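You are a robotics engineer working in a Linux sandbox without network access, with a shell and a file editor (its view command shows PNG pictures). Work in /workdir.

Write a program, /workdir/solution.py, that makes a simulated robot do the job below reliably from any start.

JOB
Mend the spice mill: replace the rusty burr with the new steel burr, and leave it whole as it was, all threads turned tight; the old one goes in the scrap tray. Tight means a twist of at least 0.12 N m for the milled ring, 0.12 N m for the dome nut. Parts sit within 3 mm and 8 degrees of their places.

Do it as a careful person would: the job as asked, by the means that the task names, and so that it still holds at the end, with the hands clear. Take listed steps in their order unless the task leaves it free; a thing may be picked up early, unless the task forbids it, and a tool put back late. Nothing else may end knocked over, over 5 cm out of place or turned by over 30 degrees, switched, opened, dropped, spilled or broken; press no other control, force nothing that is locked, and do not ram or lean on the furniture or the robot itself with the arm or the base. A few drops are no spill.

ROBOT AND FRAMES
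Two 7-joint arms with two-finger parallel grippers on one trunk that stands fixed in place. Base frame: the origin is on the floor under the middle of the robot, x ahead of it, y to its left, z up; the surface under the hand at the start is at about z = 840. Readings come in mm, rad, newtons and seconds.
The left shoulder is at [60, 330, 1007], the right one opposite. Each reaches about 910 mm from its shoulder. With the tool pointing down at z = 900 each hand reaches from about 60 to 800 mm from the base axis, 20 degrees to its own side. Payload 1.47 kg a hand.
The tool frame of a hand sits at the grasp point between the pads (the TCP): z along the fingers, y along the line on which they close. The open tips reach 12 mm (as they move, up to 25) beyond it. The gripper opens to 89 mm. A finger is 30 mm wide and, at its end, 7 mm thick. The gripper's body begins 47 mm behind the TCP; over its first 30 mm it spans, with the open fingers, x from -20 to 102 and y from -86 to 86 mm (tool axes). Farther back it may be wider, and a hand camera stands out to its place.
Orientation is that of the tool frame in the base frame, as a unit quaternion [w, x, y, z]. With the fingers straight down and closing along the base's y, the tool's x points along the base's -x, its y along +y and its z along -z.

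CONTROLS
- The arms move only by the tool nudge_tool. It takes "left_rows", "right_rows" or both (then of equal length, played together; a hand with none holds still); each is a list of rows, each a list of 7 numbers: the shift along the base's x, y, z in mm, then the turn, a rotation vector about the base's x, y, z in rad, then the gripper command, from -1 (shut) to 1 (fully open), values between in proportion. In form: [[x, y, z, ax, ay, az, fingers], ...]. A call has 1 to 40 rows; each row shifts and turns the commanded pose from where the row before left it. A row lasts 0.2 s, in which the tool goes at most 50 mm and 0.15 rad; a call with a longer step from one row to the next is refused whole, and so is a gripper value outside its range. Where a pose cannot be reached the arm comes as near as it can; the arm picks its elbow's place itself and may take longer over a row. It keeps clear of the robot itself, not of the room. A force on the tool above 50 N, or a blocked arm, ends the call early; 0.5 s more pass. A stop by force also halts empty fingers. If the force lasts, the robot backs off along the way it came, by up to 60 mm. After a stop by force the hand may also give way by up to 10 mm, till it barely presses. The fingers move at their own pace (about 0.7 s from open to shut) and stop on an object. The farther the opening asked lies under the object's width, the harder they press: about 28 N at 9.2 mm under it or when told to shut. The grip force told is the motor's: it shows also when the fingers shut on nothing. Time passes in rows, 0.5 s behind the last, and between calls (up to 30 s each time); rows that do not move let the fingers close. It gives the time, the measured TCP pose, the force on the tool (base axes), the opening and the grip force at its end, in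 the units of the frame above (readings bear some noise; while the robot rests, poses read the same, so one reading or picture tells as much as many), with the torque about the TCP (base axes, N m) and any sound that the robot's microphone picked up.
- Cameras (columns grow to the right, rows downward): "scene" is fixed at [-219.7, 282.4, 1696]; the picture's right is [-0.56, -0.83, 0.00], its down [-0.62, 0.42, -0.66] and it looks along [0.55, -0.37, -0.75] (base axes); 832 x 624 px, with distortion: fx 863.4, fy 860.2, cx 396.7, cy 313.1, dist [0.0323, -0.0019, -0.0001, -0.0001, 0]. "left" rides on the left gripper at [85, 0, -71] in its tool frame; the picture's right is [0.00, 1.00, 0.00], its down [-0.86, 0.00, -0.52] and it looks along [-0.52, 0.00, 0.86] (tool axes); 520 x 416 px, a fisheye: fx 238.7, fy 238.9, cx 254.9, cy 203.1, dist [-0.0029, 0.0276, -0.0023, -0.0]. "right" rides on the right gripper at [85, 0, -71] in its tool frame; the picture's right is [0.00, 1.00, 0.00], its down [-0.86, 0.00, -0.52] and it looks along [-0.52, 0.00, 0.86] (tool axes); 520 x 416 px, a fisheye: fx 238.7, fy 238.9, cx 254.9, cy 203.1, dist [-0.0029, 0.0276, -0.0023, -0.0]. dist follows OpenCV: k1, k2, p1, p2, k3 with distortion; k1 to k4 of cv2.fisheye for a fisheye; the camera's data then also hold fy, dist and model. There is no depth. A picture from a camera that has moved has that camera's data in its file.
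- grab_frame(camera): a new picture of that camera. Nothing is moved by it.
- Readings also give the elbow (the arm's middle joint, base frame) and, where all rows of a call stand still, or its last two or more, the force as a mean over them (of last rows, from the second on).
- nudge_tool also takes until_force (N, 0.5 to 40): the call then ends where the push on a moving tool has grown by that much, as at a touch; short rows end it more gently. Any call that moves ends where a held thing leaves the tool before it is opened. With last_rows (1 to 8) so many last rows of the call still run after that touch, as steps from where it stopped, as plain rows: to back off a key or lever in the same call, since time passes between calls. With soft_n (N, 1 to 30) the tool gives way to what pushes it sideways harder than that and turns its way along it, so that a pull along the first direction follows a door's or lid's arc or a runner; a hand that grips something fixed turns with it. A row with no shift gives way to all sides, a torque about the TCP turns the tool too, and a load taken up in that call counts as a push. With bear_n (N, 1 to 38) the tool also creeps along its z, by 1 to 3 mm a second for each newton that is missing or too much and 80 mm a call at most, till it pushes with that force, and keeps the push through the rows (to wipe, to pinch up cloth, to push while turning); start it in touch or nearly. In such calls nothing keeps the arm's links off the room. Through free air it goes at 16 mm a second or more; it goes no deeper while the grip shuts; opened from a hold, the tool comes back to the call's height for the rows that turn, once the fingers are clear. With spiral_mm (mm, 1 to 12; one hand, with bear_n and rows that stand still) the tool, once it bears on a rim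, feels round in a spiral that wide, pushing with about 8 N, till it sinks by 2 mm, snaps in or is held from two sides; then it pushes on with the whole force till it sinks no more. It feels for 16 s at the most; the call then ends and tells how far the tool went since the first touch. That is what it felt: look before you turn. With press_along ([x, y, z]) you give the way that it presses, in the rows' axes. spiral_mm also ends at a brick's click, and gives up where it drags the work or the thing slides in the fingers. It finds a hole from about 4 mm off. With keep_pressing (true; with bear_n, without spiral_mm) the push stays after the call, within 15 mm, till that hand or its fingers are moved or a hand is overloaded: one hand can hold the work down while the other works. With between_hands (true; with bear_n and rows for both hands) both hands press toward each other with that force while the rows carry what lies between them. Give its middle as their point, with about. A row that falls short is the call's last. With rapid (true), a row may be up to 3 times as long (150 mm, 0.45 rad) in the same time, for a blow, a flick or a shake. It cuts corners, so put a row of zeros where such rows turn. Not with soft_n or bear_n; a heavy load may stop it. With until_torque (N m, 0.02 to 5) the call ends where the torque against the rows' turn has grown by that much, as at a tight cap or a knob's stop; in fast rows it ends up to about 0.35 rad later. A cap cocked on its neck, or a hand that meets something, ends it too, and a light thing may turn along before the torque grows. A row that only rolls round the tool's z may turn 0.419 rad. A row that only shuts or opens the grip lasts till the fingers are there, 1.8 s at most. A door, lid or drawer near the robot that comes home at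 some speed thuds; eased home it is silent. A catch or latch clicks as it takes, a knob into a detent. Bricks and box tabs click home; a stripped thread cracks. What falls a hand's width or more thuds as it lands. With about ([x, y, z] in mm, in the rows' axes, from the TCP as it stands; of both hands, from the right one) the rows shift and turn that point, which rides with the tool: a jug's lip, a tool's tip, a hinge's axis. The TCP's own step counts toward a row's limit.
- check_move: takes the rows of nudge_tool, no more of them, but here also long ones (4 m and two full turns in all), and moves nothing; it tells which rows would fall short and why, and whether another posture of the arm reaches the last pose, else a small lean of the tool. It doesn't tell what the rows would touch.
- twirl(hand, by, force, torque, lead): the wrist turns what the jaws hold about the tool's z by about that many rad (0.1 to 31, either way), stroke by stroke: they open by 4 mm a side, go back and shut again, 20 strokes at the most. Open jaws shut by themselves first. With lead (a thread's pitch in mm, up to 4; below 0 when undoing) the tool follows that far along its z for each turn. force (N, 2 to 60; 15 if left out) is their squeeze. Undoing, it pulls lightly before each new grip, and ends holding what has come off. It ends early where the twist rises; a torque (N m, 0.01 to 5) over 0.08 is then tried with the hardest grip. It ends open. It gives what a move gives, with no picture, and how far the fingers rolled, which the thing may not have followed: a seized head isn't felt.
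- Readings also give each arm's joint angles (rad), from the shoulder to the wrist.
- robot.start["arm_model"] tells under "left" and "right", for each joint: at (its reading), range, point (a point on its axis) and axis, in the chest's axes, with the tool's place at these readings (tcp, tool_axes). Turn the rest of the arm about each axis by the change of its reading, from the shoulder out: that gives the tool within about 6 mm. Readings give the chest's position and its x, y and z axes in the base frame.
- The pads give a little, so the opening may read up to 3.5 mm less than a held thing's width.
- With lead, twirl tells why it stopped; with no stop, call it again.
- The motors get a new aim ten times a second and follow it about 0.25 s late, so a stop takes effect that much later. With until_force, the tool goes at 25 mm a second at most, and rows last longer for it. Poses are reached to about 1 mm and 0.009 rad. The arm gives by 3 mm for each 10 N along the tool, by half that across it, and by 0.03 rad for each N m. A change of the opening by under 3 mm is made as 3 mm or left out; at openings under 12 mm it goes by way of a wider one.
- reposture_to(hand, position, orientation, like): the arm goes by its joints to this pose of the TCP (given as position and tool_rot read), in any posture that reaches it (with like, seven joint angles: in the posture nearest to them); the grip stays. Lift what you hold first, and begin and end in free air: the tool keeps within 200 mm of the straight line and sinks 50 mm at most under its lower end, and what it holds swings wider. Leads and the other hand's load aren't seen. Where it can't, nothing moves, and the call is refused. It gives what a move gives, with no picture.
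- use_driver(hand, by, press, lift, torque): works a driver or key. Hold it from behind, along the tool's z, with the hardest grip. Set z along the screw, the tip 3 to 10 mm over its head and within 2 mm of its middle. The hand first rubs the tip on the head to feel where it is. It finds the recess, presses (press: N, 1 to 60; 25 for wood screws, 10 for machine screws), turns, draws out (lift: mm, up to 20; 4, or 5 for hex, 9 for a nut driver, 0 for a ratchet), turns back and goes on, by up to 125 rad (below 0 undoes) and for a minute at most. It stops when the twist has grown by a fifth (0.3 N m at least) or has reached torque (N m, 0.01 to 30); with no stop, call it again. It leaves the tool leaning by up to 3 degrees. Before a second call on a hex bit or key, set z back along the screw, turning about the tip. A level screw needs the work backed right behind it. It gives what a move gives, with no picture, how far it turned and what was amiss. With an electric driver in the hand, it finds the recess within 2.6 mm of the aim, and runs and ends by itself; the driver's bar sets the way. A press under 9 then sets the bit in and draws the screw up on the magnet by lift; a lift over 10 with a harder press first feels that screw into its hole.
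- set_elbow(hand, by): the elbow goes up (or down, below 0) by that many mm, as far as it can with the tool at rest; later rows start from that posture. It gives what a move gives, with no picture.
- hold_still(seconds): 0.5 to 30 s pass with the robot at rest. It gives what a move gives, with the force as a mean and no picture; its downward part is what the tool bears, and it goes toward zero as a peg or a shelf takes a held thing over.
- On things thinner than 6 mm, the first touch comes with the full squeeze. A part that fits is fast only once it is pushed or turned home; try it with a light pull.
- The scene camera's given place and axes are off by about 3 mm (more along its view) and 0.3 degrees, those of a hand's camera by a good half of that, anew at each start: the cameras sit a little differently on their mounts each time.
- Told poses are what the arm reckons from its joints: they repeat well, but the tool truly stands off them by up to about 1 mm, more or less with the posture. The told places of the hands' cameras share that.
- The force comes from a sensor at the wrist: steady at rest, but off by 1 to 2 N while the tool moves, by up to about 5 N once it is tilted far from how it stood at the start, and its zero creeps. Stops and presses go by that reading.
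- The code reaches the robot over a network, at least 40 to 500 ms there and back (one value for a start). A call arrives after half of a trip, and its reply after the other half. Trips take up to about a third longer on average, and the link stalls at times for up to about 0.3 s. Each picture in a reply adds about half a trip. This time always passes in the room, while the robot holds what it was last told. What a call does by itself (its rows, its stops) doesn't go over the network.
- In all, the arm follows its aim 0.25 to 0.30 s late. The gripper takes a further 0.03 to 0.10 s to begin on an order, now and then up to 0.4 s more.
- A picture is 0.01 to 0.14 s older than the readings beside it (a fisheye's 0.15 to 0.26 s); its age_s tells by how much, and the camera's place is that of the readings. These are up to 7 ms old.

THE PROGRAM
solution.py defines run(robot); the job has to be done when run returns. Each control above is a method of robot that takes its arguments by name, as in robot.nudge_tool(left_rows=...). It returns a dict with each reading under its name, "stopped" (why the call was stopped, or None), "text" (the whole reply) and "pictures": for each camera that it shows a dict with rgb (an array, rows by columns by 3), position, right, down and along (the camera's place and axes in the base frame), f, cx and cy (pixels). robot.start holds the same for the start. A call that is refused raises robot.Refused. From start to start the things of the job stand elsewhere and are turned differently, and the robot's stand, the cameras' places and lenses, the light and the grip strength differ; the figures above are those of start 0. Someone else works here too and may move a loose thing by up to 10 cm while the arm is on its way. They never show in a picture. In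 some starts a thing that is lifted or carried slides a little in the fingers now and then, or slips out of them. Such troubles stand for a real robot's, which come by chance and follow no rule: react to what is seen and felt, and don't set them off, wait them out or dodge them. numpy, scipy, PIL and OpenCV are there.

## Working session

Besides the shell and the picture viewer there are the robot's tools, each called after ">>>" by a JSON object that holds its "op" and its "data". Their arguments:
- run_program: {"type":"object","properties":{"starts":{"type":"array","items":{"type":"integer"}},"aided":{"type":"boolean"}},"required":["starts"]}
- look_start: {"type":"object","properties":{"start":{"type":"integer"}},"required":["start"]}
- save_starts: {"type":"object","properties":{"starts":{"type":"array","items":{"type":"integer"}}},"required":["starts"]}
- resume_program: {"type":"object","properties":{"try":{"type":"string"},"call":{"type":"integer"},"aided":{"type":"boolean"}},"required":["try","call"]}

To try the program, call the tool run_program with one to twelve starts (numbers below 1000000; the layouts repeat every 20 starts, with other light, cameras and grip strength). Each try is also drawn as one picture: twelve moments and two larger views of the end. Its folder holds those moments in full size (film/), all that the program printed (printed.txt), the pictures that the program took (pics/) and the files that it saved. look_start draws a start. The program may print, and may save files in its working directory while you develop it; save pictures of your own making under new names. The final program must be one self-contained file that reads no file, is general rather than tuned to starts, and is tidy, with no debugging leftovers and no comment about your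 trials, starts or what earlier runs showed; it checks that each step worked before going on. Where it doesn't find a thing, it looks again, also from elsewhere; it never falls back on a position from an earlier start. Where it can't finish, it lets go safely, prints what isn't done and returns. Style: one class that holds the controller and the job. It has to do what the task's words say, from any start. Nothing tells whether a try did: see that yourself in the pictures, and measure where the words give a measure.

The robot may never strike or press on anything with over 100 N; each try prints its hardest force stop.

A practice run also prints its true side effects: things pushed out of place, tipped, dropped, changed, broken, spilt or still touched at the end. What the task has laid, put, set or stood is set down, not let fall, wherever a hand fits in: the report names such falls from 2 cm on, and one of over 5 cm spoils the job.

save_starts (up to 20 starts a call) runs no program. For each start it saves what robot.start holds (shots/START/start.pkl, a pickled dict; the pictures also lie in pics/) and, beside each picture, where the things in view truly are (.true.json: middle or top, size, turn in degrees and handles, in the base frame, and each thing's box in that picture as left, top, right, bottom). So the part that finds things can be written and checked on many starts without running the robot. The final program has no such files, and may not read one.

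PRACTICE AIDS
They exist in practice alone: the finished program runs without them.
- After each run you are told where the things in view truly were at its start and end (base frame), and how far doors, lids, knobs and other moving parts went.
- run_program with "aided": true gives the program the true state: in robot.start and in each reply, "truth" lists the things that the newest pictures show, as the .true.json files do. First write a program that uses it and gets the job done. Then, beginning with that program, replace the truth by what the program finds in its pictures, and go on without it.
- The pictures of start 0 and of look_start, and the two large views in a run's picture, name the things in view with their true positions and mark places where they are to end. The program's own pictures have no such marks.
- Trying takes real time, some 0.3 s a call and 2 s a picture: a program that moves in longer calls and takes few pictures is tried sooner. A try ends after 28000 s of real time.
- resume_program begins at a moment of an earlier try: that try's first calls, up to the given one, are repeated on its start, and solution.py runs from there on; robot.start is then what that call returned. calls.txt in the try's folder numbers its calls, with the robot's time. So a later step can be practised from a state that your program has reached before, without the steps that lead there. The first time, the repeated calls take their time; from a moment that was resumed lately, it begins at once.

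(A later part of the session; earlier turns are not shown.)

```bash
cd /workdir/work/v2; cat arm.py
```

```text
class MillJob:
    def __init__(self, robot):
        self.robot = robot
        self.state = dict(robot.start)
        self.deadline = self.state["clock"] + TIME_LIMIT
        self.opening = self.state["left_width"]
        self.camera_shift = np.zeros(3)
        self.axis = self.axis_seen = np.array([420.0, -40.0])
        self.felt = []
        self.posture = self.state["left_joint angles"]
        self.lookouts = self.lookouts_around(self.axis)
        self.first_views = {}               # lookout: its first picture
        self.on_mill = dict.fromkeys((OLD_BURR, SPACER, HOPPER, RING, CRANK, NUT), 0.0)     # height over its seat
        self.loose = {}                     # thing on the table: its last sight
        self.headings = {}                  # keyed part: how it pointed in the whole mill
        self.fallen = set()                 # parts that may lie anyhow
        self.held = self.held_width = self.foot = self.twist = None
        self.take_measured_pose()

    # ------------------------------------------------------------ the arm
    @staticmethod
    def orientation(yaw, lean):
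        return Rotation.from_euler("z", yaw) * DOWN * Rotation.from_euler("y", lean)

    @staticmethod
    def tip_depth(opening, lean):
        """How far the fingers reach under the TCP: their tips come forward as they close."""
        return (25 - 13 * ((opening - 16) / 73) ** 2) * math.cos(lean) + 15 * abs(math.sin(lean))

    def measured(self):
        w, x, y, z = self.state["left_tool_rot"]
        return np.array(self.state["left_position"], float), Rotation.from_quat([x, y, z, w])

    def wrist(self):
        return self.state["left_joint angles"][6]

    def weight(self):
        return self.state.get("left_mean force", self.state["left_force"])[2]

    def point(self, in_tool):
        position, rot = self.measured()
        return position + rot.apply(in_tool)

    def tcp_for(self, in_tool, place, yaw, lean):
        return np.asarray(place, float) - self.orientation(yaw, lean).apply(in_tool)

    def take_measured_pose(self):
        self.aim, rot = self.measured()
        self.aim_rot = rot
        ahead, across, _ = rot.as_matrix().T
        yaw = math.atan2(-across[0], across[1])
        self.yaw = yaw + math.tau * round((self.wrist() + 3.0 - yaw) / math.tau)
        self.lean = math.asin(ahead[2])

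    def rows(self, poses):
        """The steps from the commanded pose through poses of (position, yaw, lean, opening)."""
        rows, last, last_rot = [], self.aim, self.aim_rot
        for position, yaw, lean, opening in poses:
            rot = self.orientation(yaw, lean)
            turn = (rot * last_rot.inv()).as_rotvec()
            fingers = min(2 * opening / FULL_OPENING - 1, 1)
            rows.append([float(v) for v in (*(position - last).round(6), *turn.round(8), fingers)])
            last, last_rot = position, rot
        return rows

    def play(self, poses, **options):
        """Go through the poses; return why the arm stopped, if it did."""
        for first in range(0, len(poses), 40):
            if self.state["clock"] > self.deadline:
                raise RuntimeError("the time is up")
            batch = poses[first:first + 40]
            reply = self.robot.nudge_tool(left_rows=self.rows(batch), **options)
            self.state.pop("left_mean force", None)
            self.state.update(reply)
            self.aim, self.yaw, self.lean, self.opening = batch[-1]
            self.aim_rot = self.orientation(self.yaw, self.lean)
            if reply["stopped"] or "bear_n" in options:
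                self.take_measured_pose()
            if self.held and self.state["left_width"] < min(self.held_width - 5, self.opening + 11):
                raise InterruptedError(f"the {self.held.name} slipped out of the fingers")
            if reply["stopped"]:
                return reply["stopped"]
        return None

    def path(self, position=None, yaw=None, lean=None, opening=None, step=40.0, turn=0.3, rest=0, start=None):
        """Poses along a straight line from the commanded pose (or from start), with rest still ones at the end."""
        start = start or (self.aim, self.yaw, self.lean, self.opening)
        end = [a if b is None else b for a, b in zip(start, (position, yaw, lean, opening))]
        shift, swing, tip = np.asarray(end[0], float) - start[0], end[1] - start[1], end[2] - start[2]
        if max(abs(start[2]), abs(end[2])) > 0.03 or np.linalg.norm(shift) * turn > 0.5 * abs(swing):
            turn = min(turn, 0.135)
        count = max(1, math.ceil(max(np.linalg.norm(shift) / step, math.hypot(swing, tip) / turn)))
        shares = [i / count for i in range(1, count + 1)] + [1.0] * rest
        return [(start[0] + s * shift, start[1] + s * swing, start[2] + s * tip, end[3]) for s in shares]

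    def move(self, position=None, yaw=None, lean=None, opening=None, step=40.0, turn=0.3, rest=0, **options):
        return self.play(self.path(position, yaw, lean, opening, step, turn, rest), **options)

    def glide(self, position=None, yaw=None, lean=None, opening=None, step=40.0):
        """A move through free air, which has to arrive."""
        stopped = self.move(position, yaw, lean, opening, min(step, 25) if self.held else step)
        if stopped or np.linalg.norm(self.measured()[0] - self.aim) > 6:
            raise RuntimeError("the arm is hindered on its way")

    def clear_height(self):
        """The TCP height at which the fingers, and what they hold, pass over the mill."""
        hanging = np.linalg.norm(self.foot) if self.held else 0
        return SPINDLE_TOP + (12 if CRANK in self.on_mill else 0) + max(hanging, 30) + 18

    def rise(self):
        if self.aim[2] < self.clear_height() - 1:
            self.glide(np.r_[self.aim[:2], self.clear_height()], step=30)

    def travel(self, position, yaw, lean, opening=None):
        """Up, across and down to the pose; a short step is made directly."""
        if np.linalg.norm((position - self.aim)[:2]) > 20 or math.hypot(yaw - self.yaw, lean - self.lean) > 0.2:
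            self.rise()
            self.glide(np.r_[position[:2], max(self.clear_height(), position[2])], yaw, lean, opening)
        if np.linalg.norm(position - self.aim) > 0.1 or opening not in (None, self.opening):
            self.glide(position, yaw, lean, opening)

    def reaches(self, position, yaw, lean):
        """Whether the arm can travel to the pose."""
        start = np.r_[self.aim[:2], max(self.clear_height(), self.aim[2])], self.yaw, self.lean
        end = np.r_[position[:2], max(self.clear_height(), position[2])], yaw, lean
        poses = [(*(a + share * (b - a) for a, b in zip(start, end)), self.opening) for share in np.linspace(0, 1, 7)]
        reply = self.robot.check_move(left_rows=self.rows(poses + [(position, yaw, lean, self.opening)]))
        return "every row is in reach" in reply["text"]

    def unwind(self):
        """The elbow wanders as the hand goes round: bring it back to its first posture, high over the table."""
        if abs(self.state["left_joint angles"][0] - self.posture[0]) > 0.7:
            self.travel(np.r_[self.lookouts[0], LOOKOUT], QUARTER, 0)
            with contextlib.suppress(self.robot.Refused):
                self.state.update(self.robot.reposture_to(
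                    hand="left", position=self.state["left_position"], orientation=self.state["left_tool_rot"],
                    like=[*self.posture[:6], self.wrist()]))
            self.take_measured_pose()

    def centre(self, in_tool, xy):
        """Correct the aim until a point that rides with the tool stands over xy."""
        for _ in range(2):
            error = xy - self.point(in_tool)[:2]
            if np.linalg.norm(error) < 0.55:
                break
            self.move(self.aim + np.r_[error * (1 - 0.4 / np.linalg.norm(error)), 0])

    def shut_on(self, part, width, slack=1.5):
        self.move(opening=0 if width < 45 else width - 15, rest=1)
        if abs(self.state["left_width"] - width + 0.4) < slack + 0.05 * width:
            self.held, self.held_width = part, self.state["left_width"]
        return self.held is not None

    def release(self):
        self.held = None
        self.move(opening=self.state["left_width"] + 12, rest=1)

    def put_right_arm_aside(self):
        shift = np.array([330.0, -580.0, TABLE + 390]) - self.state["right_position"]
        count = math.ceil(np.linalg.norm(shift) / 40)
        reply = self.robot.nudge_tool(right_rows=[[*map(float, shift / count), 0, 0, 0, 1]] * count)
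        if reply["stopped"]:
            raise RuntimeError("the right arm is hindered on its way")

    # ------------------------------------------------------------ keeping the hand off other things
    def surroundings(self, part):
        """Points on everything known but the part itself, thing by thing."""
        things = {p: Sight(1, self.seat_of(p), Rotation.from_euler("z", self.headings.get(p, 0))) for p in self.on_mill}
        things.update(self.loose)
        body = np.r_[self.axis, TABLE] + Rotation.from_euler("z", self.headings[HOPPER]).apply(MILL_BODY)
        return [body] + [self.points_of(p, sight) for p, sight in things.items() if p != part]

    def obstacles(self, part):
        """The surroundings as the hand meets them on its way down."""
        return np.vstack([points - above * UP for points in self.surroundings(part) for above in (0, 25, 50, 100)])

    def gap(self, points, position, yaw, lean, opening):
        """How near the fingers, the gripper's body and the wrist come to the points."""
        points = self.orientation(yaw, lean).inv().apply(points - position)
        boxes = [((-15, -opening / 2 - 10, -47), (15, opening / 2 + 10, 25)),
                 ((-20, -86, -77), (102, 86, -47)), ((-66, -60, -250), (102, 60, -77))]
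        return min(np.linalg.norm(points - np.clip(points, low, high), axis=1).min() for low, high in boxes)

    def stance(self, part, place, in_tool, lean, opening, yaws, least_gap=1):
        """The yaw, among yaws, at which the hand best reaches a place and stays off the other things."""
        points = self.obstacles(part)
        gaps = {yaw: self.gap(points, self.tcp_for(in_tool, place, yaw, lean), yaw, lean, opening) for yaw in yaws}
        yaws = [yaw for yaw in yaws if gaps[yaw] > least_gap]
        while yaws:
            best = min(yaws, key=lambda yaw: 1.5 * abs(yaw - QUARTER) - min(gaps[yaw], 20))
            if self.reaches(self.tcp_for(in_tool, place, best, lean), best, lean):
                return best
            yaws = [yaw for yaw in yaws if abs(yaw - best) > 0.4]
        return None
```

```bash
cd /workdir/work/v2; cat see.py; cat tail.py; cat dev.py
```

```text
    # ------------------------------------------------------------ pictures
    @staticmethod
    def plan_view(picture, middle, half, scale):
        """The level plane through middle as the fisheye sees it, in log colours; columns run along x, rows along y."""
        steps = np.arange(-half, half + 1) / scale
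        x, y = np.meshgrid(middle[0] + steps, middle[1] + steps)
        rays = np.dstack([x, y, np.full_like(x, middle[2])]) - picture["position"]
        right, down, along = (rays @ np.asarray(picture[axis]) for axis in ("right", "down", "along"))
        aside = np.maximum(np.hypot(right, down), 1e-9)
        angle = np.arctan2(aside, along)
        bent = angle * np.polyval([*picture["dist"][3::-1], 1], angle ** 2) / aside
        columns = (picture["cx"] + picture["f"] * right * bent).astype(np.float32)
        rows = (picture["cy"] + picture["fy"] * down * bent).astype(np.float32)
        view = cv2.remap(picture["rgb"].astype(np.float32), columns, rows, cv2.INTER_CUBIC)
        return np.log(np.maximum(view, 0) + 25)

    @staticmethod
    def edges(image, faint):
        """Edge directions as doubled angles, of length near 1 where the edge is well over faint."""
        image = cv2.GaussianBlur(image, (0, 0), 1.0)
        gx, gy = (np.atleast_3d(cv2.Scharr(image, cv2.CV_32F, *way, scale=1 / 32)) for way in ((1, 0), (0, 1)))
        field = np.dstack([(gx * gx - gy * gy).sum(2), (2 * gx * gy).sum(2)])
        return field / ((gx * gx + gy * gy).sum(2, keepdims=True) + faint ** 2)

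    @staticmethod
    def facing(foot, rot, eye):
        """1 where a part's top is turned to the eye, -1 where its foot is."""
        return rot.apply(UP) @ (eye - foot) / np.linalg.norm(eye - foot)

    def sketch(self, part, foot, rot, eye, middle):
        """The part's outline as (corners, shade) in the plane through middle, seen from eye."""
        outline, facing = OUTLINES[part], self.facing(foot, rot, eye)
        faces = outline.upper if facing > 0.25 else outline.lower if facing < -0.25 else []
        shapes = []
        for piece, shade in [(body, 1) for body in outline.bodies] + faces:
            rays = rot.apply(piece) + foot - eye
            shapes.append((eye[:2] - middle[:2] + rays[:, :2] * (middle[2] - eye[2]) / rays[:, 2:], shade))
        return shapes

    def match(self, picture, part, spot, rots, reach):
        """The best fit of the part, turned by one of rots and resting within reach of spot."""
        eye, points = picture["position"], np.vstack(OUTLINES[part].bodies)
        middle = spot + OUTLINES[part].level * UP
        scale = min(3.0, 2 * picture["f"] / np.linalg.norm(eye - middle), 75 / reach)
        feet = [spot - np.r_[rot.apply(UP)[:2] * part.height / 2, rot.apply(points)[:, 2].min()] for rot in rots]
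        sketches = [self.sketch(part, foot, rot, eye, middle) for foot, rot in zip(feet, rots)]
        half = 5 + int(scale * max(np.abs(corners).max() for shapes in sketches for corners, _ in shapes))
        slack = 1 + math.ceil(reach * scale)
        view = self.plan_view(picture, middle, half + slack, scale)
        seen = self.edges(2 * view - view.mean(2, keepdims=True), 0.03)
        sights = []
        for foot, rot, shapes in zip(feet, rots, sketches):
            canvas = np.zeros((2 * half + 1,) * 2, np.uint8)
            for corners, shade in shapes:
                hull = cv2.convexHull(np.round((corners * scale + half) * 16).astype(np.int32))
                cv2.fillConvexPoly(canvas, hull, 100 * shade, cv2.LINE_AA, 4)
            drawn = self.edges(canvas.astype(np.float32), 15)
            scores = cv2.matchTemplate(seen, drawn, cv2.TM_CCORR) / np.linalg.norm(drawn, axis=2).sum()
            row, column = np.unravel_index(scores[1:-1, 1:-1].argmax(), (2 * slack - 1,) * 2)
            peak = scores[row:row + 3, column:column + 3]
            fine = [(a - c) / min(2 * (a - 2 * b + c), -1e-6) for a, b, c in (peak[1], peak[:, 1])]
            shift = (np.array([column, row]) + 1 - slack + np.clip(fine, -1, 1)) / scale
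            sights.append(Sight(peak[1, 1], foot + np.r_[shift, 0], rot))
        return max(sights, key=lambda sight: sight.score)

    @staticmethod
    def middle_of(part, sight):
        return sight.foot + sight.rot.apply(UP) * part.height / 2

    @staticmethod
    def heading_of(rot):
        x, y, _ = rot.apply([1, 0, 0])
        return math.atan2(y, x)

    @staticmethod
    def toppled(sight):
        return sight.rot.apply(UP)[2] < 0.9

    @staticmethod
    def points_of(part, sight):
        return sight.foot + sight.rot.apply(np.vstack(OUTLINES[part].bodies))

    @staticmethod
    def attitudes(part, step, tilts=(0, 0)):
        """The part standing, or lying with those tilts, at headings that are step degrees apart."""
        span = math.degrees(part.period) if tilts in ((0, 0), (180, 0)) else 360
        return [Rotation.from_euler("xyz", [*tilts, turn], degrees=True) for turn in np.arange(0, span or 1, step)]

    def sight(self, picture, part, spot, rots, reach):
        """Match the part, then refine its place and attitude."""
        best = self.match(picture, part, spot, rots, reach)
        for step in np.radians([6, 3, 1.5, 0.75]):
            tipped = np.cross(UP, best.rot.apply(UP))
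            axes = [UP, tipped / np.linalg.norm(tipped)] if np.linalg.norm(tipped) > 0.05 else [UP] * bool(part.period)
            rots = [best.rot] + [Rotation.from_rotvec(way * step * axis) * best.rot for axis in axes for way in (1, -1)]
            reach = 3 + KNOB_REACH * step * (part is CRANK)
            best = self.match(picture, part, np.r_[self.middle_of(part, best)[:2], spot[2]], rots, reach)
        return best

    def scan(self, picture, part, middle, rots):
        """The likeliest sights of the part within about 200 mm of middle, best first."""
        tiles = [middle + [x, y, 0] for x in range(-160, 161, 80) for y in range(-160, 161, 80)]
        rough = sorted((self.match(picture, part, tile, rots, 42) for tile in tiles), key=lambda sight: -sight.score)
        fine = [self.sight(picture, part, np.r_[self.middle_of(part, sight)[:2], middle[2]], [sight.rot], 5)
                for sight in rough[:8]]
        fine.sort(key=lambda sight: -sight.score)
        return [s for i, s in enumerate(fine) if all(np.linalg.norm(s.foot - other.foot) > 20 for other in fine[:i])]

    def news_in(self, picture, first_picture, middle, known):
        """The places that show most edges which the first picture lacked, leaving out the known things."""
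        def sharpness(of):
            view = cv2.GaussianBlur(self.plan_view(of, np.r_[middle, TABLE + 5], 220, 1.0), (0, 0), 1.0)
            return cv2.morphologyEx(view, cv2.MORPH_GRADIENT, np.ones((3, 3))).max(2)

        news = np.clip(sharpness(picture) - cv2.dilate(sharpness(first_picture), np.ones((5, 5))) - 0.05, 0, 0.1)
        eye, hidden = picture["position"], np.zeros(news.shape, np.uint8)
        for rays in (points - eye for points in known):
            corners = eye[:2] - middle + 220 + rays[:, :2] * (TABLE + 5 - eye[2]) / rays[:, 2:]
            cv2.fillConvexPoly(hidden, cv2.convexHull(corners.astype(np.int32)), 1)
        news = cv2.GaussianBlur(news * (1 - cv2.dilate(hidden, np.ones((11, 11)))), (0, 0), 10)
        peaks = np.argwhere((news == cv2.dilate(news, np.ones((41, 41)))) & (news > 0.008))
        return [middle + peak[::-1] - 220 for peak in sorted(peaks, key=lambda peak: -news[tuple(peak)])]

    def shows_hole(self, picture, sight):
        """Whether a black hole is seen in the foot: by its outline alone, the nut looks alike either way up."""
        red = self.plan_view(picture, sight.foot, 14, 2.0)[..., 0]
        dark = cv2.blur(red, (5, 5))[10:19, 10:19].min() < np.median(red) - 0.8
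        return dark and self.facing(sight.foot, sight.rot, picture["position"]) < -0.25

    def attitude_in(self, picture, part, spot, fallen):
        """The sight of a part near the spot: standing, or lying in any of its ways if it may have fallen."""
        ways = [self.attitudes(part, 8)]
        for tilts in part.topples * fallen:
            rots = self.attitudes(part, 6 if part is CRANK else 15, tilts)
            ways += [rots[first:first + 6] for first in range(0, len(rots), 6)] if part is NUT else [rots]
        sights = [self.sight(picture, part, spot, rots, 45 if part is CRANK else 25) for rots in ways]
        return max(sights, key=lambda sight: sight.score + 0.3 * (part is NUT and self.shows_hole(picture, sight)))

    def rusty(self, picture, part, sight):
        warmth = self.plan_view(picture, self.middle_of(part, sight), 150, 1.0) @ [1, -1, 0]
        return warmth[142:159, 142:159].mean() > np.median(warmth) + 0.12

    def tray_in(self, picture, middle):
        """The tray, if a red oblong of its size is in view."""
        red = cv2.GaussianBlur(self.plan_view(picture, np.r_[middle, TABLE + 15], 250, 1.0), (0, 0), 1.5) @ [1, -2, 1]
        mask = (red > np.median(red) + 0.5).astype(np.uint8)
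        for contour in cv2.findContours(mask, cv2.RETR_EXTERNAL, cv2.CHAIN_APPROX_SIMPLE)[0]:
            centre, sides, heading = cv2.minAreaRect(contour)
            if np.abs(np.sort(sides) - [80, 100]).max() < 14 and cv2.contourArea(contour) > 0.6 * np.prod(sides):
                rot = Rotation.from_euler("z", heading + 90 * (sides[0] < sides[1]), degrees=True)
                return Sight(1.0, np.r_[middle + centre - 250, TABLE], rot)
        return None

    def room_in(self, picture, middle, half):
        """For each point of a plan view with 2 mm to the pixel: how far bare table reaches around it."""
        view = self.plan_view(picture, np.r_[middle, TABLE], half, 0.5)
        view = cv2.medianBlur(cv2.morphologyEx(view, cv2.MORPH_CLOSE, np.ones((3, 3))), 5)
        colour = view - view.mean(2, keepdims=True)
        odd = np.linalg.norm(colour - np.median(colour, (0, 1)), axis=2) > 0.15
        steep = cv2.morphologyEx(view, cv2.MORPH_GRADIENT, np.ones((3, 3))).max(2) > 0.2
        return 2 * cv2.distanceTransform((~(odd | steep)).astype(np.uint8), cv2.DIST_L2, 5)



def run(robot):
    MillJob(robot).run()


import json, traceback, re, sys
SHORT = {'dome nut': 'dome nut', 'crank': 'mill crank', 'milled ring': 'milled ring', 'hopper': 'mill hopper', 'brass spacer': 'brass spacer', 'rusty burr': 'rusty burr', 'steel burr': 'new steel burr', 'mill': 'spice mill base', 'scrap tray': 'scrap tray'}
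class Spy:
    def __init__(s, robot):
        s.r = robot; s.start = robot.start; s.Refused = robot.Refused; s.T = {}; s.n = 0; s.f = open('log.txt', 'w'); s.pics = []; s.clock = 0
        s.truth(robot.start); s.gf = [0]
    def truth(s, rep):
        for t in rep.get('truth', []) or []:
            if 'centre' in t and t['name'] != 'walnut': s.T[t['name']] = t
    def tstr(s, part):
        t = s.T.get(SHORT.get(part.name))
        return '' if t is None else 'TRUE %s y%d t%d z%s' % ([int(v) for v in t['centre'][:2]], t['yaw'], t['tilt'], int(t['foot_top_z'][0]))
    def log(s, *a):
        print(*a, file=s.f); s.f.flush()
    def __getattr__(s, name):
        def f(**kw):
            if s.n > 2000: raise SystemError('call limit')
            rep = getattr(s.r, name)(**kw); s.n += 1; s.truth(rep); s.clock = rep.get('clock', s.clock)
            fr = sys._getframe(1); names = []
            while fr and len(names) < 3:
                if fr.f_code.co_name not in ('play', 'move', 'glide', '<lambda>', 'picture', '<genexpr>', 'wrap'): names.append(fr.f_code.co_name)
                fr = fr.f_back
            if name == 'grab_frame':
                s.pics.append(dict(n=s.n, cam=kw['camera'], tag='<'.join(names), T={k: [v['centre'], v['yaw'], v['tilt'], v['foot_top_z']] for k, v in s.T.items() if 'yaw' in v and 'tilt' in v}))
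                json.dump(s.pics, open('pics_truth.json', 'w'))
                s.log(s.n, s.clock, 'PIC', len(s.pics) - 1, '<'.join(names))
            elif name == 'check_move':
                if 'every row is in reach' not in rep['text']: s.log(s.n, 'CHECK', '<'.join(names), rep['text'][:200].replace('\n', ' | '))
            elif 'left_position' in rep:
                extra = [l for l in rep['text'].split('\n') if not re.match(r'(left|right)[_ ](position|tool_rot|force|mean|torque|width|grasp|joint|elbow)|clock|chest', l)]
                ex = ' | '.join(extra).replace('the force on the tool changed by as much as was asked', 'FORCE').replace("; the commanded pose now lies on the row's line, as far along as the tool got", '').replace('; the commanded pose is now the measured one', '').replace(' (left hand)', '')
                q = rep['left_joint angles']; s.gf.append(rep['left_grasp_force'])
                s.log(s.n, s.clock, '<'.join(names[:2]), 'p', *rep['left_position'], 'F', *np.round(rep.get('left_mean force', rep['left_force']), 1), 'tz', rep['left_torque'][2], 'w', rep['left_width'], 'q', round(q[0], 2), round(q[6], 2), ex[:260])
                if 'spiral_mm' in kw: print('spiral', s.n, end='; ')
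            return rep
        return f

def show(v):
    if isinstance(v, Sight): return 'S(%.2f %s h%.1f t%.0f)' % (v.score, v.foot.round(1), math.degrees(MillJob.heading_of(v.rot)), math.degrees(math.acos(np.clip(v.rot.apply(UP)[2], -1, 1))))
    if isinstance(v, Part): return v.name
    if isinstance(v, dict): return 'pic'
    if isinstance(v, (list, tuple)): return '[' + ' '.join(show(x) for x in v[:4]) + ']'
    if isinstance(v, np.ndarray): return str(v.round(1)) if v.size < 5 else 'arr'
    if isinstance(v, float): return '%.2f' % v
    return str(v) if isinstance(v, (bool, int, type(None), np.bool_)) else '.'
def traced(name):
    fn = getattr(MillJob, name)
    def wrap(s, *a, **k):
        try: r = fn(s, *a, **k)
        except Exception as e:
            s.robot.log('   ##', name, 'RAISED', repr(e))
            if name == 'carry' or name == 'survey': s.robot.log(traceback.format_exc())
            raise
        part = next((x for x in a if isinstance(x, Part)), s.held)
        s.robot.log('   ##', name, *[show(x) for x in a[:3]], '->', show(r), 'axis', s.axis.round(1), s.robot.tstr(part) if part else s.robot.tstr(PLATE), 'shift %s' % s.camera_shift.round(1) if name == 'calibrate' else '')
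        return r
    setattr(MillJob, name, wrap)
for _n in 'sight scan mill_from_above calibrate inspect find_tray locate free_spots stance grip tighten start_thread thread_onto_spindle set_down carry survey after_slip put_right shifting_grips lift_off news_in'.split():
    if hasattr(MillJob, _n) and _n != 'sight': traced(_n)

def run(robot):
    spy = Spy(robot); job = MillJob(spy)
    try:
        job.run(); print('END', spy.clock, spy.n, 'gf', max(spy.gf))
    except Exception as e:
        print('CRASH', spy.n, spy.clock, repr(e)); spy.log(traceback.format_exc())
```

```bash
cd /workdir/work/v2; cat job.py | head -330
```

```text
    # ------------------------------------------------------------ finding things
    def picture(self):
        self.move(rest=1)
        picture = dict(self.robot.grab_frame(camera="left")["pictures"]["left"])
        picture["position"] = np.asarray(picture["position"]) + self.measured()[1].apply(self.camera_shift)
        return picture

    @staticmethod
    def lookouts_around(axis):
        return [axis + (x, y) for x in (-20, -110, 90) for y in (130, 350, -90)]

    def overviews(self, near):
        """(middle, picture) from high over the table: the main lookouts, then the others, each nearest first."""
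        order = sorted(range(len(self.lookouts)), key=lambda i: (i > 2, np.linalg.norm(self.lookouts[i] - near)))
        for middle in [near] * bool(self.held) + [self.lookouts[i] for i in order]:
            position, lean = np.r_[middle, self.clear_height() if self.held else LOOKOUT], self.lean if self.held else 0
            yaw = next((yaw for yaw in (QUARTER, math.pi) if self.reaches(position, yaw, lean)), None)
            if yaw:
                self.travel(position, yaw, lean, None if self.held else FULL_OPENING)
                picture = self.picture()
                if not self.held:
                    self.first_views.setdefault(tuple(middle), picture)
                yield middle, picture

    def seat_of(self, part):
        return np.r_[self.axis, TABLE + part.seat + self.on_mill.get(part, 0)]

    def mill_mark(self):
        return HOPPER if HOPPER in self.on_mill else PLATE

    def mill_from_above(self, xy, yaw=QUARTER):
        """Look straight down on the mill at xy: the picture, and the sight of its hopper or plate."""
        self.travel(np.r_[xy, SPINDLE_TOP + 70], yaw, 0, 60)
        picture, mark = self.picture(), self.mill_mark()
        floors = [TABLE + mark.seat + lifted for lifted in ([0, PIN_HEIGHT] if mark is HOPPER else [0])]
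        rots = self.attitudes(mark, 10)
        if self.headings:
            rots = [Rotation.from_euler("z", self.headings[HOPPER])]
        sights = [self.sight(picture, mark, np.r_[xy, floor], rots, 15) for floor in floors]
        return picture, max(sights, key=lambda sight: sight.score)

    def mill_leads(self):
        yield self.axis
        for middle, picture in self.overviews(self.axis):
            mark = self.mill_mark()
            yield self.scan(picture, mark, np.r_[middle, TABLE + mark.seat], self.attitudes(mark, 15))[0].foot[:2]

    def watch_mill(self):
        """Look at the mill, follow it if it has moved, and return the picture and the sight."""
        for xy in self.mill_leads():
            picture, sight = self.mill_from_above(xy)
            if sight.score > GOOD_MATCH and np.linalg.norm(sight.foot[:2] - xy) > 6:
                picture, sight = self.mill_from_above(sight.foot[:2])
            if sight.score > GOOD_MATCH:
                if np.linalg.norm(sight.foot[:2] - self.axis) > (1.3 if HOPPER in self.on_mill else 2.2):
                    self.axis, self.axis_seen, self.felt = sight.foot[:2], sight.foot[:2], []
                if HOPPER in self.on_mill:
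                    self.on_mill[HOPPER] = round(sight.foot[2] - TABLE - HOPPER.seat)
                return picture, sight
        raise RuntimeError("the mill is not to be seen")

    def calibrate(self, sight):
        """The hand camera sits a little off its told place: shift it so that the sight falls on the axis."""
        error = self.axis - sight.foot[:2]
        if sight.score > GOOD_MATCH and np.linalg.norm(error) < 7:
            self.camera_shift += self.measured()[1].inv().apply(np.r_[error, 0])

    def fits(self, part, picture, sight):
        """Whether the sight is really of this part, and not of another thing that looks like it."""
        middle = self.middle_of(part, sight)[:2]
        for other, place in self.loose.items():
            footprint = cv2.convexHull(self.points_of(other, place)[:, :2].astype(np.float32))
            if other not in (part, TRAY) and cv2.pointPolygonTest(footprint, tuple(middle), True) > -4:
                return False
        if np.abs(middle - self.axis).max() < 60:
            return False
        return part not in (OLD_BURR, NEW_BURR) or self.rusty(picture, part, sight) == (part is OLD_BURR)

    def floor_under(self, xy):
        tray = self.loose.get(TRAY)
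        inside = tray and (np.abs(tray.rot.inv().apply(np.r_[xy, TABLE] - tray.foot)[:2]) < [47, 37]).all()
        return np.r_[xy, TABLE + (4 if inside else 0)]

    def peer_at(self, part, spot, close, yaws):
        """A picture of the spot from as near as the hand safely gets, or None."""
        for lean, height in [(0, 65)] * close + [(0, 130), (OLD_BURR.lean, 130), (0, 200)]:
            distance = (0, 0, part.height + height)
            yaw = self.stance(part, spot, distance, lean, FULL_OPENING, yaws, least_gap=10)
            if yaw:
                self.travel(self.tcp_for(distance, spot, yaw, lean), yaw, lean, FULL_OPENING)
                return self.picture()
        return None

    def inspect(self, part, xy, sure):
        """Look closely for a loose part near xy: from higher up first if not sure, from another side if in doubt."""
        yaws = YAWS
        for _ in range(5):
            spot = self.floor_under(xy)
            picture = self.peer_at(part, spot, sure, yaws)
            sight = picture and self.attitude_in(picture, part, spot, part in self.fallen)
            if not sight or sight.score < FAIR_MATCH or not self.fits(part, picture, sight):
                return None
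            xy, last = self.middle_of(part, sight)[:2], xy
            if sure and sight.score < GOOD_MATCH:
                yaws = [yaw for yaw in yaws if abs(yaw - self.yaw) > 1.5]
            elif sure and np.linalg.norm(xy - last) < 6:
                return sight
            sure = True
        return None

    def leads(self, part):
        """Places where a loose part may be, and whether it was left just there."""
        near = self.axis + (0, 130)
        if part in self.loose:
            near = self.middle_of(part, self.loose[part])[:2]
            yield near, part not in self.fallen
            self.fallen.add(part)
        for middle, picture in self.overviews(near):
            for xy in self.news_in(picture, self.first_views[tuple(middle)], middle, self.surroundings(part))[:3]:
                yield xy, False
            sights = self.scan(picture, part, np.r_[middle, TABLE], self.attitudes(part, 12))
            for sight in [s for s in sights if s.score > FAIR_MATCH and self.fits(part, picture, s)][:2]:
                yield self.middle_of(part, sight)[:2], False

    def find(self, part):
        sight = next(filter(None, (self.inspect(part, xy, sure) for xy, sure in self.leads(part))), None)
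        if sight is None:
            raise RuntimeError(f"the {part.name} is not to be seen")
        if part is HOPPER and (sight.rot * self.loose[part].rot.inv()).magnitude() > QUARTER:
            sight = sight._replace(rot=sight.rot * Rotation.from_euler("z", math.pi))
        self.loose[part] = sight
        self.fallen.discard(part)
        return sight

    def find_tray(self):
        near = self.loose[TRAY].foot[:2] + (0, 90) if TRAY in self.loose else self.axis + (0, 130)
        for middle, picture in self.overviews(near):
            sight = self.tray_in(picture, middle)
            if sight:
                self.loose[TRAY] = sight
                return sight
        raise RuntimeError("the scrap tray is not to be seen")

    def locate(self, part):
        if part not in self.on_mill:
            return self.find(part)
        picture, sight = self.watch_mill()
        if part is CRANK:
            sight = self.sight(picture, CRANK, self.seat_of(CRANK), self.attitudes(CRANK, 6), 4)
        if part is HOPPER and not self.on_mill[HOPPER]:
            self.headings[HOPPER] = self.heading_of(sight.rot)
        return Sight(sight.score, self.seat_of(part), sight.rot)

    def free_spots(self, part, taken=()):
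        """Places of bare table beside the mill, with room for the part and the fingers, best first."""
        points = np.vstack([*self.surroundings(part), *taken])[:, :2]
        knob = KNOB_REACH * np.array([math.cos(self.headings[CRANK]), math.sin(self.headings[CRANK])])
        spots = np.array([self.axis + (x, y) for x in range(-80, 131, 10) for y in range(200, 471, 10)])
        for middle, picture in self.overviews(self.axis + (0, 330)):
            room, gaps = self.room_in(picture, middle, 100), []
            for centres in [spots, spots + knob] if part is CRANK else [spots]:
                columns, rows = np.round((centres - middle) / 2 + 100).astype(int).T
                in_view = np.abs(centres - middle).max(1) < 200
                gaps.append(room[rows.clip(0, 200), columns.clip(0, 200)] * in_view)
                gaps.append(np.linalg.norm(points - centres[:, None], axis=2).min(1))
            merits = np.minimum(np.min(gaps, 0) - part.radius, 50) - 0.03 * np.linalg.norm(spots - self.axis, axis=1)
            chosen = []
            while merits.max() > 15:
                chosen.append(np.r_[spots[merits.argmax()], TABLE])
                merits[np.linalg.norm(spots - chosen[-1][:2], axis=1) < 45] = 0
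            if chosen:
                return chosen
        raise RuntimeError(f"there is no room for the {part.name}")

    def survey(self):
        """Find the mill, how its keyed parts point, the tray and the spare burr."""
        self.put_right_arm_aside()
        picture = dict(self.robot.start["pictures"]["left"])
        picture["position"] = np.asarray(picture["position"])
        sight = self.scan(picture, HOPPER, self.seat_of(HOPPER), self.attitudes(HOPPER, 15))[0]
        if sight.score > GOOD_MATCH:
            self.axis = self.axis_seen = sight.foot[:2]
        picture, front = self.watch_mill()
        crank = self.sight(picture, CRANK, self.seat_of(CRANK), self.attitudes(CRANK, 6), 4)
        self.headings = {HOPPER: self.heading_of(front.rot), CRANK: self.heading_of(crank.rot)}
        if self.reaches(self.aim, 3 * QUARTER, 0):
            _, back = self.mill_from_above(self.axis, 3 * QUARTER)
            if back.score > GOOD_MATCH:
                self.axis = self.axis_seen = (front.foot[:2] + back.foot[:2]) / 2
                self.calibrate(back)
        self.lookouts = self.lookouts_around(self.axis)
        next(self.overviews(self.axis), None)
        self.find_tray()
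        self.find(NEW_BURR)

    # ------------------------------------------------------------ threads
    def feel_axis(self):
        """A grip on a part that sits on the spindle tells where the axis is along the closing line."""
        position, rot = self.measured()
        across = rot.apply([0, 1, 0])[:2]
        self.felt = self.felt[-9:] + [(across, across @ position[:2])]
        lines = np.array([line for line, _ in self.felt])
        gaps = np.array([offset for _, offset in self.felt]) - lines @ self.axis_seen
        self.axis = self.axis_seen + np.linalg.solve(lines.T @ lines + 0.3 * np.eye(2), lines.T @ gaps)

    def on_thread(self, idle):
        """Pull lightly: a part on its thread holds the hand back."""
        low = np.r_[self.aim[:2], self.measured()[0][2]]
        for pull in (1.6, 3.2):
            self.move(low + pull * UP, rest=3)
            if self.weight() - idle < -1.7:
                self.move(low)
                return True
        return False

    def lift_off(self):
        """Draw the held part off the spindle; return False, and lower it again, if it is held back."""
        low = self.aim
        if self.move(low + (SPINDLE_TOP + 10 - self.point(self.foot)[2]) * UP, step=5, until_force=8):
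            self.move(low, step=5, until_force=12)
            return False
        self.on_mill.pop(self.held, None)
        return True

    def regrip(self, part, wrist):
        """Let go of a part on its thread, roll the wrist and grip it anew; return the weight felt with no load."""
        self.held = None
        loose = self.path(opening=part.width + 10, rest=1)
        tcp = self.seat_of(part) + (part.hold[2] - 0.3) * UP
        self.play(loose + self.path(tcp, self.yaw + wrist - self.wrist(), turn=0.4, rest=3, start=loose[-1]))
        idle = self.weight()
        if not self.shut_on(part, part.width):
            raise RuntimeError(f"the {part.name} is not where it was on the spindle")
        self.foot = np.array(part.hold)
        self.feel_axis()
        return idle

    def stroke(self, part, wrist, turn, **options):
        """Turn the held part along its thread until the wrist stands at that angle; return why it stopped."""
        before, swing = self.yaw, wrist - self.wrist()
        tcp = np.r_[self.axis, self.aim[2] + part.pitch * swing / math.tau]
        stopped = self.move(tcp, before + swing, turn=turn, rest=2, **options)
        raised = self.on_mill[part] + part.pitch * (self.yaw - before) / math.tau
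        self.on_mill[part] = float(np.clip(raised, 0, part.pitch * THREAD_TURNS))
        return stopped

    def unscrew(self, part):
        for _ in range(16):
            idle = self.regrip(part, -WRIST_SWING)
            self.stroke(part, WRIST_SWING, 0.4)
            self.feel_axis()
            if self.on_mill[part] > part.pitch * (THREAD_TURNS - 0.3) and not self.on_thread(idle) and self.lift_off():
                return
        raise RuntimeError(f"the {part.name} does not come off")

    def start_thread(self, part, idle):
        """Turn the part on the thread's end under a light push; return whether it took."""
        self.move(self.aim - 1.2 * UP, rest=2)
        self.stroke(part, -WRIST_SWING, 0.2, until_torque=0.1)
        return self.on_thread(idle)

    def screw_on(self, part):
        for _ in range(16):
            self.regrip(part, WRIST_SWING)
            near_seat = self.on_mill[part] < 1.2 * part.pitch
            if self.stroke(part, -WRIST_SWING, 0.15 if near_seat else 0.4, until_torque=0.08) and self.tighten(part):
                return
        raise RuntimeError(f"the {part.name} does not get tight")

    def tighten(self, part):
        """Turn on slowly and let go; return whether the part withstood more than the twist asked for."""
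        self.regrip(part, max(self.wrist(), -0.5))
        self.stroke(part, self.wrist() - 0.9, 0.08, until_torque=FIRM)
        peak = 0.0
        for _ in range(8):                  # a stop springs the hand back, so the last turns are plain ones
            self.move(yaw=self.yaw - 0.05)
            peak = max(peak, self.state["left_torque"][2])
            if peak > FIRM + 0.02:
                break
        self.release()
        twist = round(peak - self.state["left_torque"][2], 2)
        print(f"The {part.name} withstands a twist of {twist:.2f} N m.")
        return twist > TIGHT

    # ------------------------------------------------------------ taking and putting
    def grip_yaws(self, part, sight):
        """Keyed parts are taken across their bar, round ones from any side."""
        if part.period:
            yaw = self.heading_of(sight.rot) % math.pi
            return [yaw for yaw in (yaw, yaw + math.pi) if 0.7 < yaw < 5.6]
        return [QUARTER] if part in self.on_mill else YAWS

    def grip(self, part, sight, shunned):
        """Close the fingers on the part where it was seen; return whether they hold it."""
        mounted, opening = part in self.on_mill, part.width + 14
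        yaws = self.grip_yaws(part, sight)
        fresh = [yaw for yaw in yaws if all(abs(yaw - other) > 0.6 for other in shunned)] or yaws
        yaw = min(yaws) if mounted else self.stance(part, sight.foot, part.hold, part.lean, opening, fresh)
        if yaw is None:
            self.put_right(part, sight, shunned)
            return False
        shunned.append(yaw)
        goal = self.tcp_for(part.hold, sight.foot, yaw, part.lean)
        depth = SPINDLE_TOP - sight.foot[2] if mounted and part.lean else 14 if part is HOPPER else part.height
        self.travel(goal + (depth + 6) * UP, yaw, part.lean, opening)
        self.centre(part.hold, sight.foot[:2])
        if not self.move(np.r_[self.aim[:2], goal[2]], step=5, until_force=6):
            self.centre(part.hold, sight.foot[:2])
            if self.shut_on(part, part.width):
                position, rot = self.measured()
                self.foot = rot.inv().apply(sight.foot - position) * [1, 0, 1]
                self.twist = self.heading_of(sight.rot) - yaw
                return True
            self.move(opening=opening, rest=1)
        self.glide(np.r_[self.aim[:2], goal[2] + depth + 6], step=15)
        return False

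    def foot_end(self, sight):
        """The heading in which a part's foot points."""
        x, y, z = sight.rot.apply(UP)
        return self.heading_of(sight.rot) + QUARTER if abs(z) > 0.94 else math.atan2(-y, -x)

    def grip_across(self, points, yaw, lean, aside=0):
        """The TCP and the width for a grip on the thing with these points, right down at the table."""
        upright = self.orientation(yaw, 0)
        local = upright.inv().apply(points)
        middle = upright.apply((local.min(0) + local.max(0)) / 2 - [8 * math.sin(lean) + aside, 0, 0])
        width = np.ptp(local[:, 1])
        return self.floor_under(middle[:2]) + (self.tip_depth(width, lean) + 0.3) * UP, width
```

```bash
cd /workdir/work/v2; cat job.py | tail -n +331
```

```text
    def righting_grips(self, part, sight):
        """Grips on a toppled part from which a lean of the hand brings it about upright."""
        points, (lean, last_lean) = self.points_of(part, sight), RIGHTING_LEANS
        either_end = sight.rot.apply(UP)[2] < -0.94 or part in (SPACER, RING)
        for turn in (0, math.pi) if either_end else (0,):
            yaw = (self.foot_end(sight) + turn) % math.tau
            tcp, width = self.grip_across(points, yaw, lean)
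            down = self.orientation(yaw, lean - last_lean).apply(UP)
            # The part has to stick out beyond the fingers, so that it meets the table before they do.
            lack = max(self.tip_depth(width, last_lean) + 2.5, 24) - ((points - tcp) @ down).max()
            tcp[:2] -= max(0, lack) * down[:2] / (down[:2] @ down[:2])
            if 0.7 < yaw < 5.6:
                yield Grip(tcp, yaw, lean, width, last_lean, YAWS)

    def shifting_grips(self, part, sight):
        """Grips that only serve to lay a part down with room around it and its foot toward the robot, best first."""
        points = self.points_of(part, sight)
        near = np.linalg.norm((points - self.middle_of(part, sight))[:, :2], axis=1) < 25
        obstacles, merits = np.vstack([self.obstacles(part), points[~near]]), []
        ways = itertools.product(np.radians(range(15, 346, 15)), SHIFTING_LEANS, (0, -6, 6, -12, 12))
        for yaw, lean, aside in ways if near.any() else ():
            tcp, width = self.grip_across(points[near], yaw, lean, aside)
            gap = self.gap(obstacles, tcp, yaw, lean, width + 12)
            last_yaws = [last for last in YAWS if math.cos(self.foot_end(sight) + last - yaw) < 0.01]
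            if gap > 1 and width < 45:
                merit = min(gap, 6) - 4 * abs(lean) - 0.3 * abs(aside) - 0.7 * width - 0.5 * abs(yaw - QUARTER)
                merits.append((merit, Grip(tcp, yaw, lean, width, lean, last_yaws)))
        return [grip for _, grip in sorted(merits, key=lambda pair: -pair[0])[:20]]

    def put_right(self, part, sight, shunned):
        """Stand a toppled part up again; where the hand has no room for that, only move the part into the open."""
        spots = self.free_spots(part)
        self.unwind()
        self.fallen.add(part)
        grips = [*(self.righting_grips(part, sight) if self.toppled(sight) else ()), *self.shifting_grips(part, sight)]
        grips.sort(key=lambda grip: any(abs(grip.yaw - yaw) < 0.3 for yaw in shunned))
        for tcp, yaw, lean, width, last_lean, last_yaws in grips:
            if not self.stance(part, tcp, (0, 0, 0), lean, width + 12, [yaw]):
                continue
            last = self.orientation(0, last_lean)
            hanging = (last * self.orientation(yaw, lean).inv()).apply(self.points_of(part, sight) - tcp)
            low, high = hanging.min(0), hanging.max(0)
            foot = last.inv().apply([(low[0] + high[0]) / 2, 0, low[2]])
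            for spot in spots:
                last_yaw = self.stance(part, spot, foot, last_lean, width + 12, last_yaws, least_gap=8)
                if not last_yaw:
                    continue
                self.travel(tcp + 40 * UP, yaw, lean, width + 12)
                self.move(tcp, step=4, until_force=4)
                if self.measured()[0][2] > tcp[2] + 3 or not self.shut_on(part, width, slack=5):
                    self.move(opening=width + 12, rest=1)
                    shunned.append(yaw)
                    return
                self.foot, self.twist = foot, 0
                shunned.clear()
                self.pick_up()
                if not self.set_down(spot, last_yaw, last_lean):
                    self.park(self.free_spots(part, [spot])[0])
                return
        raise RuntimeError(f"the {part.name} lies where the hand cannot take it")

    def pick_up(self):
        del self.loose[self.held]
        self.glide(self.aim + 20 * UP, step=8)

    def take(self, part):
        shunned = []
        for _ in range(8):
            self.unwind()
            sight = self.locate(part)
            if self.toppled(sight):
                self.put_right(part, sight, shunned)
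            elif self.grip(part, sight, shunned):
                break
            elif part in self.on_mill and len(shunned) > 1:
                del self.on_mill[part]
                self.loose[part] = Sight(0.0, np.r_[self.axis + (0, 100), TABLE], sight.rot)
                self.fallen.add(part)
        else:
            raise RuntimeError(f"the fingers get no hold of the {part.name}")
        if part not in self.on_mill:
            self.pick_up()
            return
        self.feel_axis()
        if part is CRANK:                   # its knob weighs it down, so it hangs cocked and has to be set level
            lean = -CRANK_DROOP * math.cos(self.twist)
            self.move(self.tcp_for(self.foot, self.point(self.foot), self.yaw, lean), lean=lean)
        if part.pitch:
            self.unscrew(part)
        elif not self.lift_off():
            raise InterruptedError(f"the {part.name} sticks on the spindle")

    def set_down(self, spot, yaw, lean):
        """Stand the held part on the spot; return False, still holding it, if something else is met there."""
        part = self.held
        self.travel(self.tcp_for(self.foot, spot + 32 * UP, yaw, lean), yaw, lean)
        touched = (self.move(self.aim - 18 * UP, step=5, until_force=4)
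                   or self.move(self.aim - 20 * UP, step=2, until_force=3))
        foot = self.point(self.foot)
        if not touched or foot[2] > spot[2] + 12:
            self.rise()
            return False
        self.loose[part] = Sight(1.0, np.r_[foot[:2], spot[2]], Rotation.from_euler("z", yaw + self.twist))
        self.release()
        self.glide(self.aim + 40 * UP, step=20)
        return True

    def thread_onto_spindle(self):
        """Lower the held part over the spindle, and feel round for it if the part comes to rest too high."""
        part = self.held
        goal = TABLE + part.seat + part.pitch * THREAD_TURNS
        self.centre(self.foot, self.axis)
        for attempt in range(5):
            self.move(self.aim + (goal - 5 - self.point(self.foot)[2]) * UP, step=2.5, until_force=3.5)
            short = self.point(self.foot)[2] - goal
            if short < (16 if part in (NEW_BURR, SPACER) else 9 if attempt else 1.5 if part is NUT else 4):
                return True
            if part is HOPPER and attempt % 2 and short < PIN_HEIGHT + 9:
                swings = 0.06 * np.sin(np.linspace(0, math.tau, 17))
                self.play([(self.aim, self.yaw + swing, 0, 0) for swing in swings], bear_n=4)
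            else:
                self.move(rest=3, bear_n=6, spiral_mm=2.5, press_along=[0, 0, -1])
        return False

    def fit(self):
        """Put the held part in its place on the mill; return whether it sits there."""
        part, yaw = self.held, QUARTER
        if part.period:                     # tightening the nut drags the crank round a little
            yaw = (self.headings[part] + CRANK_DRAG * (part is CRANK) - self.twist - 0.6) % math.tau + 0.6
        self.travel(self.tcp_for(self.foot, np.r_[self.axis, SPINDLE_TOP + 12], yaw, part.lean), yaw, part.lean)
        self.move(yaw=yaw + WRIST_SWING - self.wrist() if part.pitch else yaw, rest=3)
        idle = self.weight()
        home = self.thread_onto_spindle()
        self.on_mill[part] = part.pitch * THREAD_TURNS
        if home and part.pitch:
            home = self.start_thread(part, idle)
        if not home and self.lift_off():
            self.park(self.free_spots(part)[0])
            self.watch_mill()
            return False
        if part.pitch:
            self.screw_on(part)
        else:
            self.release()
        self.glide(np.r_[self.aim[:2], self.clear_height()], step=15)
        self.watch_mill()
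        return self.on_mill[part] <= 1.5 * part.pitch

    def park(self, spot):
        taken, yaw = [], self.yaw if self.held.period else float(np.clip(self.yaw, QUARTER, 3 * QUARTER))
        for _ in range(3):
            if self.set_down(spot, yaw, self.lean):
                return True
            taken.append(spot)
            spot = self.free_spots(self.held, taken)[0]
        raise RuntimeError(f"the {self.held.name} cannot be set down")

    def scrap(self):
        """Stand the held part in the tray; return whether it is seen there."""
        part = self.held
        if not any(self.set_down(self.floor_under(self.find_tray().foot[:2]), QUARTER, part.lean) for _ in range(3)):
            raise RuntimeError(f"the {part.name} cannot be set down in the tray")
        self.find_tray()
        return self.floor_under(self.find(part).foot[:2])[2] > TABLE

    def after_slip(self):
        """Note where the part has gone: back down the spindle, or to the table under the hand."""
        part, foot = self.held, self.point(self.foot)
        self.held = None
        self.move(opening=part.width + 14, rest=6)
        if np.linalg.norm(foot[:2] - self.axis) < 8:
            self.on_mill.setdefault(part, part.pitch * THREAD_TURNS)
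        else:
            self.on_mill.pop(part, None)
            self.loose[part] = Sight(0.0, np.r_[foot[:2], TABLE], Rotation.from_euler("z", self.yaw + self.twist))
            self.fallen.add(part)
        self.glide(np.r_[self.aim[:2], max(self.aim[2], self.clear_height())], step=15)

    def carry(self, part, put):
        """Take the part and put it, until it is where it belongs."""
        for _ in range(4):
            try:
                self.take(part)
                if put():
                    return
            except InterruptedError as trouble:
                print(f"Taking it again, as {trouble}.")
                self.after_slip()
        raise RuntimeError(f"the {part.name} does not get to its place")

    # ------------------------------------------------------------ the job
    def take_off(self, part):
        spot = self.free_spots(part)[0]
        self.carry(part, lambda: self.park(spot))

    def steps(self):
        yield "find the mill, the tray and the steel burr", self.survey
        yield "take off the dome nut", lambda: self.take_off(NUT)
        yield "set the camera by the spindle", lambda: self.calibrate(self.mill_from_above(self.axis)[1])
        for part in (CRANK, RING, HOPPER, SPACER):
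            yield f"take off the {part.name}", lambda part=part: self.take_off(part)
        yield "put the rusty burr in the scrap tray", lambda: self.carry(OLD_BURR, self.scrap)
        for part in (NEW_BURR, SPACER, HOPPER, RING, CRANK, NUT):
            yield f"fit the {part.name}", lambda part=part: self.carry(part, self.fit)

    def withdraw(self):
        """Set down whatever is still held, and take the hand up and away."""
        self.deadline = self.state["clock"] + 120
        try:
            if self.held and self.held not in self.on_mill:
                self.park(self.free_spots(self.held)[0])
        except Exception as trouble:
            print(f"Letting go where the hand is, as {trouble}.")
            self.held = None
            self.move(np.r_[self.aim[:2], TABLE], step=5, until_force=4)
        self.release()
        self.move(np.r_[self.aim[:2], LOOKOUT], step=20)

    def run(self):
        steps = list(self.steps())
        try:
            while steps:
                steps[0][1]()
                steps.pop(0)
            print("The mill is whole again with the steel burr; the rusty burr is in the scrap tray.")
        except Exception as trouble:
            print(f"Stopped, as {trouble}. Not done: {'; '.join(name for name, _ in steps)}.")
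        self.withdraw()
```

```bash
cd /workdir; ls; ls runs 2>/dev/null | tail -20; cat work/v2/summ.py; cat work/v2/t16.py; cat work/v2/lib.py
```

```text
pics
runs
shots
solution.py
start0
work
035_start43
035_start44
035_start45
035_start46
035_start47
035_start48
035_start49
036_start50
036_start51
036_start52
036_start53
036_start54
036_start55
036_start56
036_start57
036_start58
036_start59
037_start50
038_start54
039_start54
import sys,glob,re,numpy as np
for d in sorted(glob.glob('/workdir/runs/%s_start*'%sys.argv[1]),key=lambda d:int(d.split('start')[1])):
    L=open(d+'/log.txt').read().split('\n'); out=[]
    def feet(pat): return [tuple(round(float(v)) for v in re.search(r'-> S\([\d.]+ \[ *([-\d.]+) +([-\d.]+)',l).groups()) for l in L if pat in l and '-> S(' in l]
    for nm,pat in (('burr','## inspect steel burr'),('tray','## find_tray')):
        f=feet(pat)
        if f and np.ptp(f,axis=0).max()>6: out.append(f'{nm} moved {f}')
    n=sum('-> None' in l and '## inspect' in l for l in L)
    if n: out.append(f'inspect misses {n}')
    n=sum('-> False' in l and '## ' in l for l in L)
    if n: out.append('False: '+','.join(l.split()[1] for l in L if '-> False' in l and '## ' in l))
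    tw=[];cur=[];idle=0
    for l in L:
        m=re.search(r' tz ([-\d.]+)',l)
        if 'regrip<' in l and m and 'shut_on' not in l: idle=float(m.group(1))
        if ' tighten<' in l: cur.append(float(m.group(1))-idle)
        if '## tighten' in l: tw.append('%.2f/%d'%(max(cur),len(cur))); cur=[]
    F=[(max(abs(float(v)) for v in m.groups()),l.split()[0],l.split()[2]) for l in L for m in [re.search(r' F ([-\d.]+) ([-\d.]+) ([-\d.]+)',l)] if m]
    print(d.split('/')[-1],'tight',tw,'Fmax',max(F),'; '.join(out))
from lib import *
import re
def peak(p,xy,mark):
    fl=np.arange(-12,19,3.); sc=[]; pos=np.array(xy,float)
    for d in fl:
        s=v.match(p,mark,np.r_[xy,TABLE+mark.seat+d],[Rotation.from_euler('z',QUARTER)],15); sc.append(s.score)
    sc=np.array(sc); i=sc.argmax(); w=np.clip(sc-(sc.max()-0.08),0,None)
    return (w@fl)/w.sum(),sc.max()
for d in sorted(glob.glob('/workdir/runs/03[56]_*')):
    fs=sorted(glob.glob(d+'/pics/*_left.png'),key=lambda f:int(f.split('/')[-1].split('_')[0])); out=[]; ax=None
    for f in fs[1:]:
        c=json.load(open(f[:-3]+'json'))
        if not(1140<c['position'][2]<1155) or abs(c['right'][0])<0.99: continue
        xy=np.array(c['position'][:2])+[0,-85*np.sign(c['right'][0])]
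        if ax is None or len(out)<2: ax=xy
        if np.linalg.norm(xy-ax)>15: continue
        p=load(f); h,s=peak(p,xy,HOPPER)
        if s>0.5: out.append('%.1f'%h)
        else:
            h,s=peak(p,xy,PLATE)
            if s>0.6: out.append('p%.1f'%h)
    print(d[-7:],*out,flush=True)
import sys; sys.path.insert(0,'..')
import data,cam,glob,json,time
exec(open('head.py').read()+'class V:\n'+open('see.py').read())
v=V(); np.set_printoptions(precision=1,suppress=True,linewidth=200)
def load(f):
    p=cam.load(f); p['position']=np.array(p['position'],float); return p
def overlay(p,part,s,size=380,half=None,draw=True):
    mid=np.r_[s.foot[:2],s.foot[2]]+s.rot.apply(UP)*part.height/2
    sh=v.sketch(part,s.foot,s.rot,p['position'],mid)
    half=half or 8+max(np.abs(c).max() for c,_ in sh); sc=size/2/half
    im=np.clip(np.exp(v.plan_view(p,mid,size//2,sc))-25,0,255).astype(np.uint8)
    cv=np.zeros(im.shape[:2],np.uint8)
    for c,shade in sh: cv2.fillConvexPoly(cv,cv2.convexHull(np.round((c*sc+size//2)*16).astype(np.int32)),100*shade,8,4)
    if draw: im[cv2.Canny(cv,40,80)>0]=(0,255,255)
    im=np.ascontiguousarray(im[::-1]); cv2.putText(im,'%.2f'%s.score,(4,18),0,0.6,(255,255,255),2)
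    return im
def grid(ims,cols,f='../o.png'):
    ims=list(ims)
    while len(ims)%cols: ims.append(ims[0]*0)
    cam.save(f,np.vstack([np.hstack(ims[i:i+cols]) for i in range(0,len(ims),cols)]))
```

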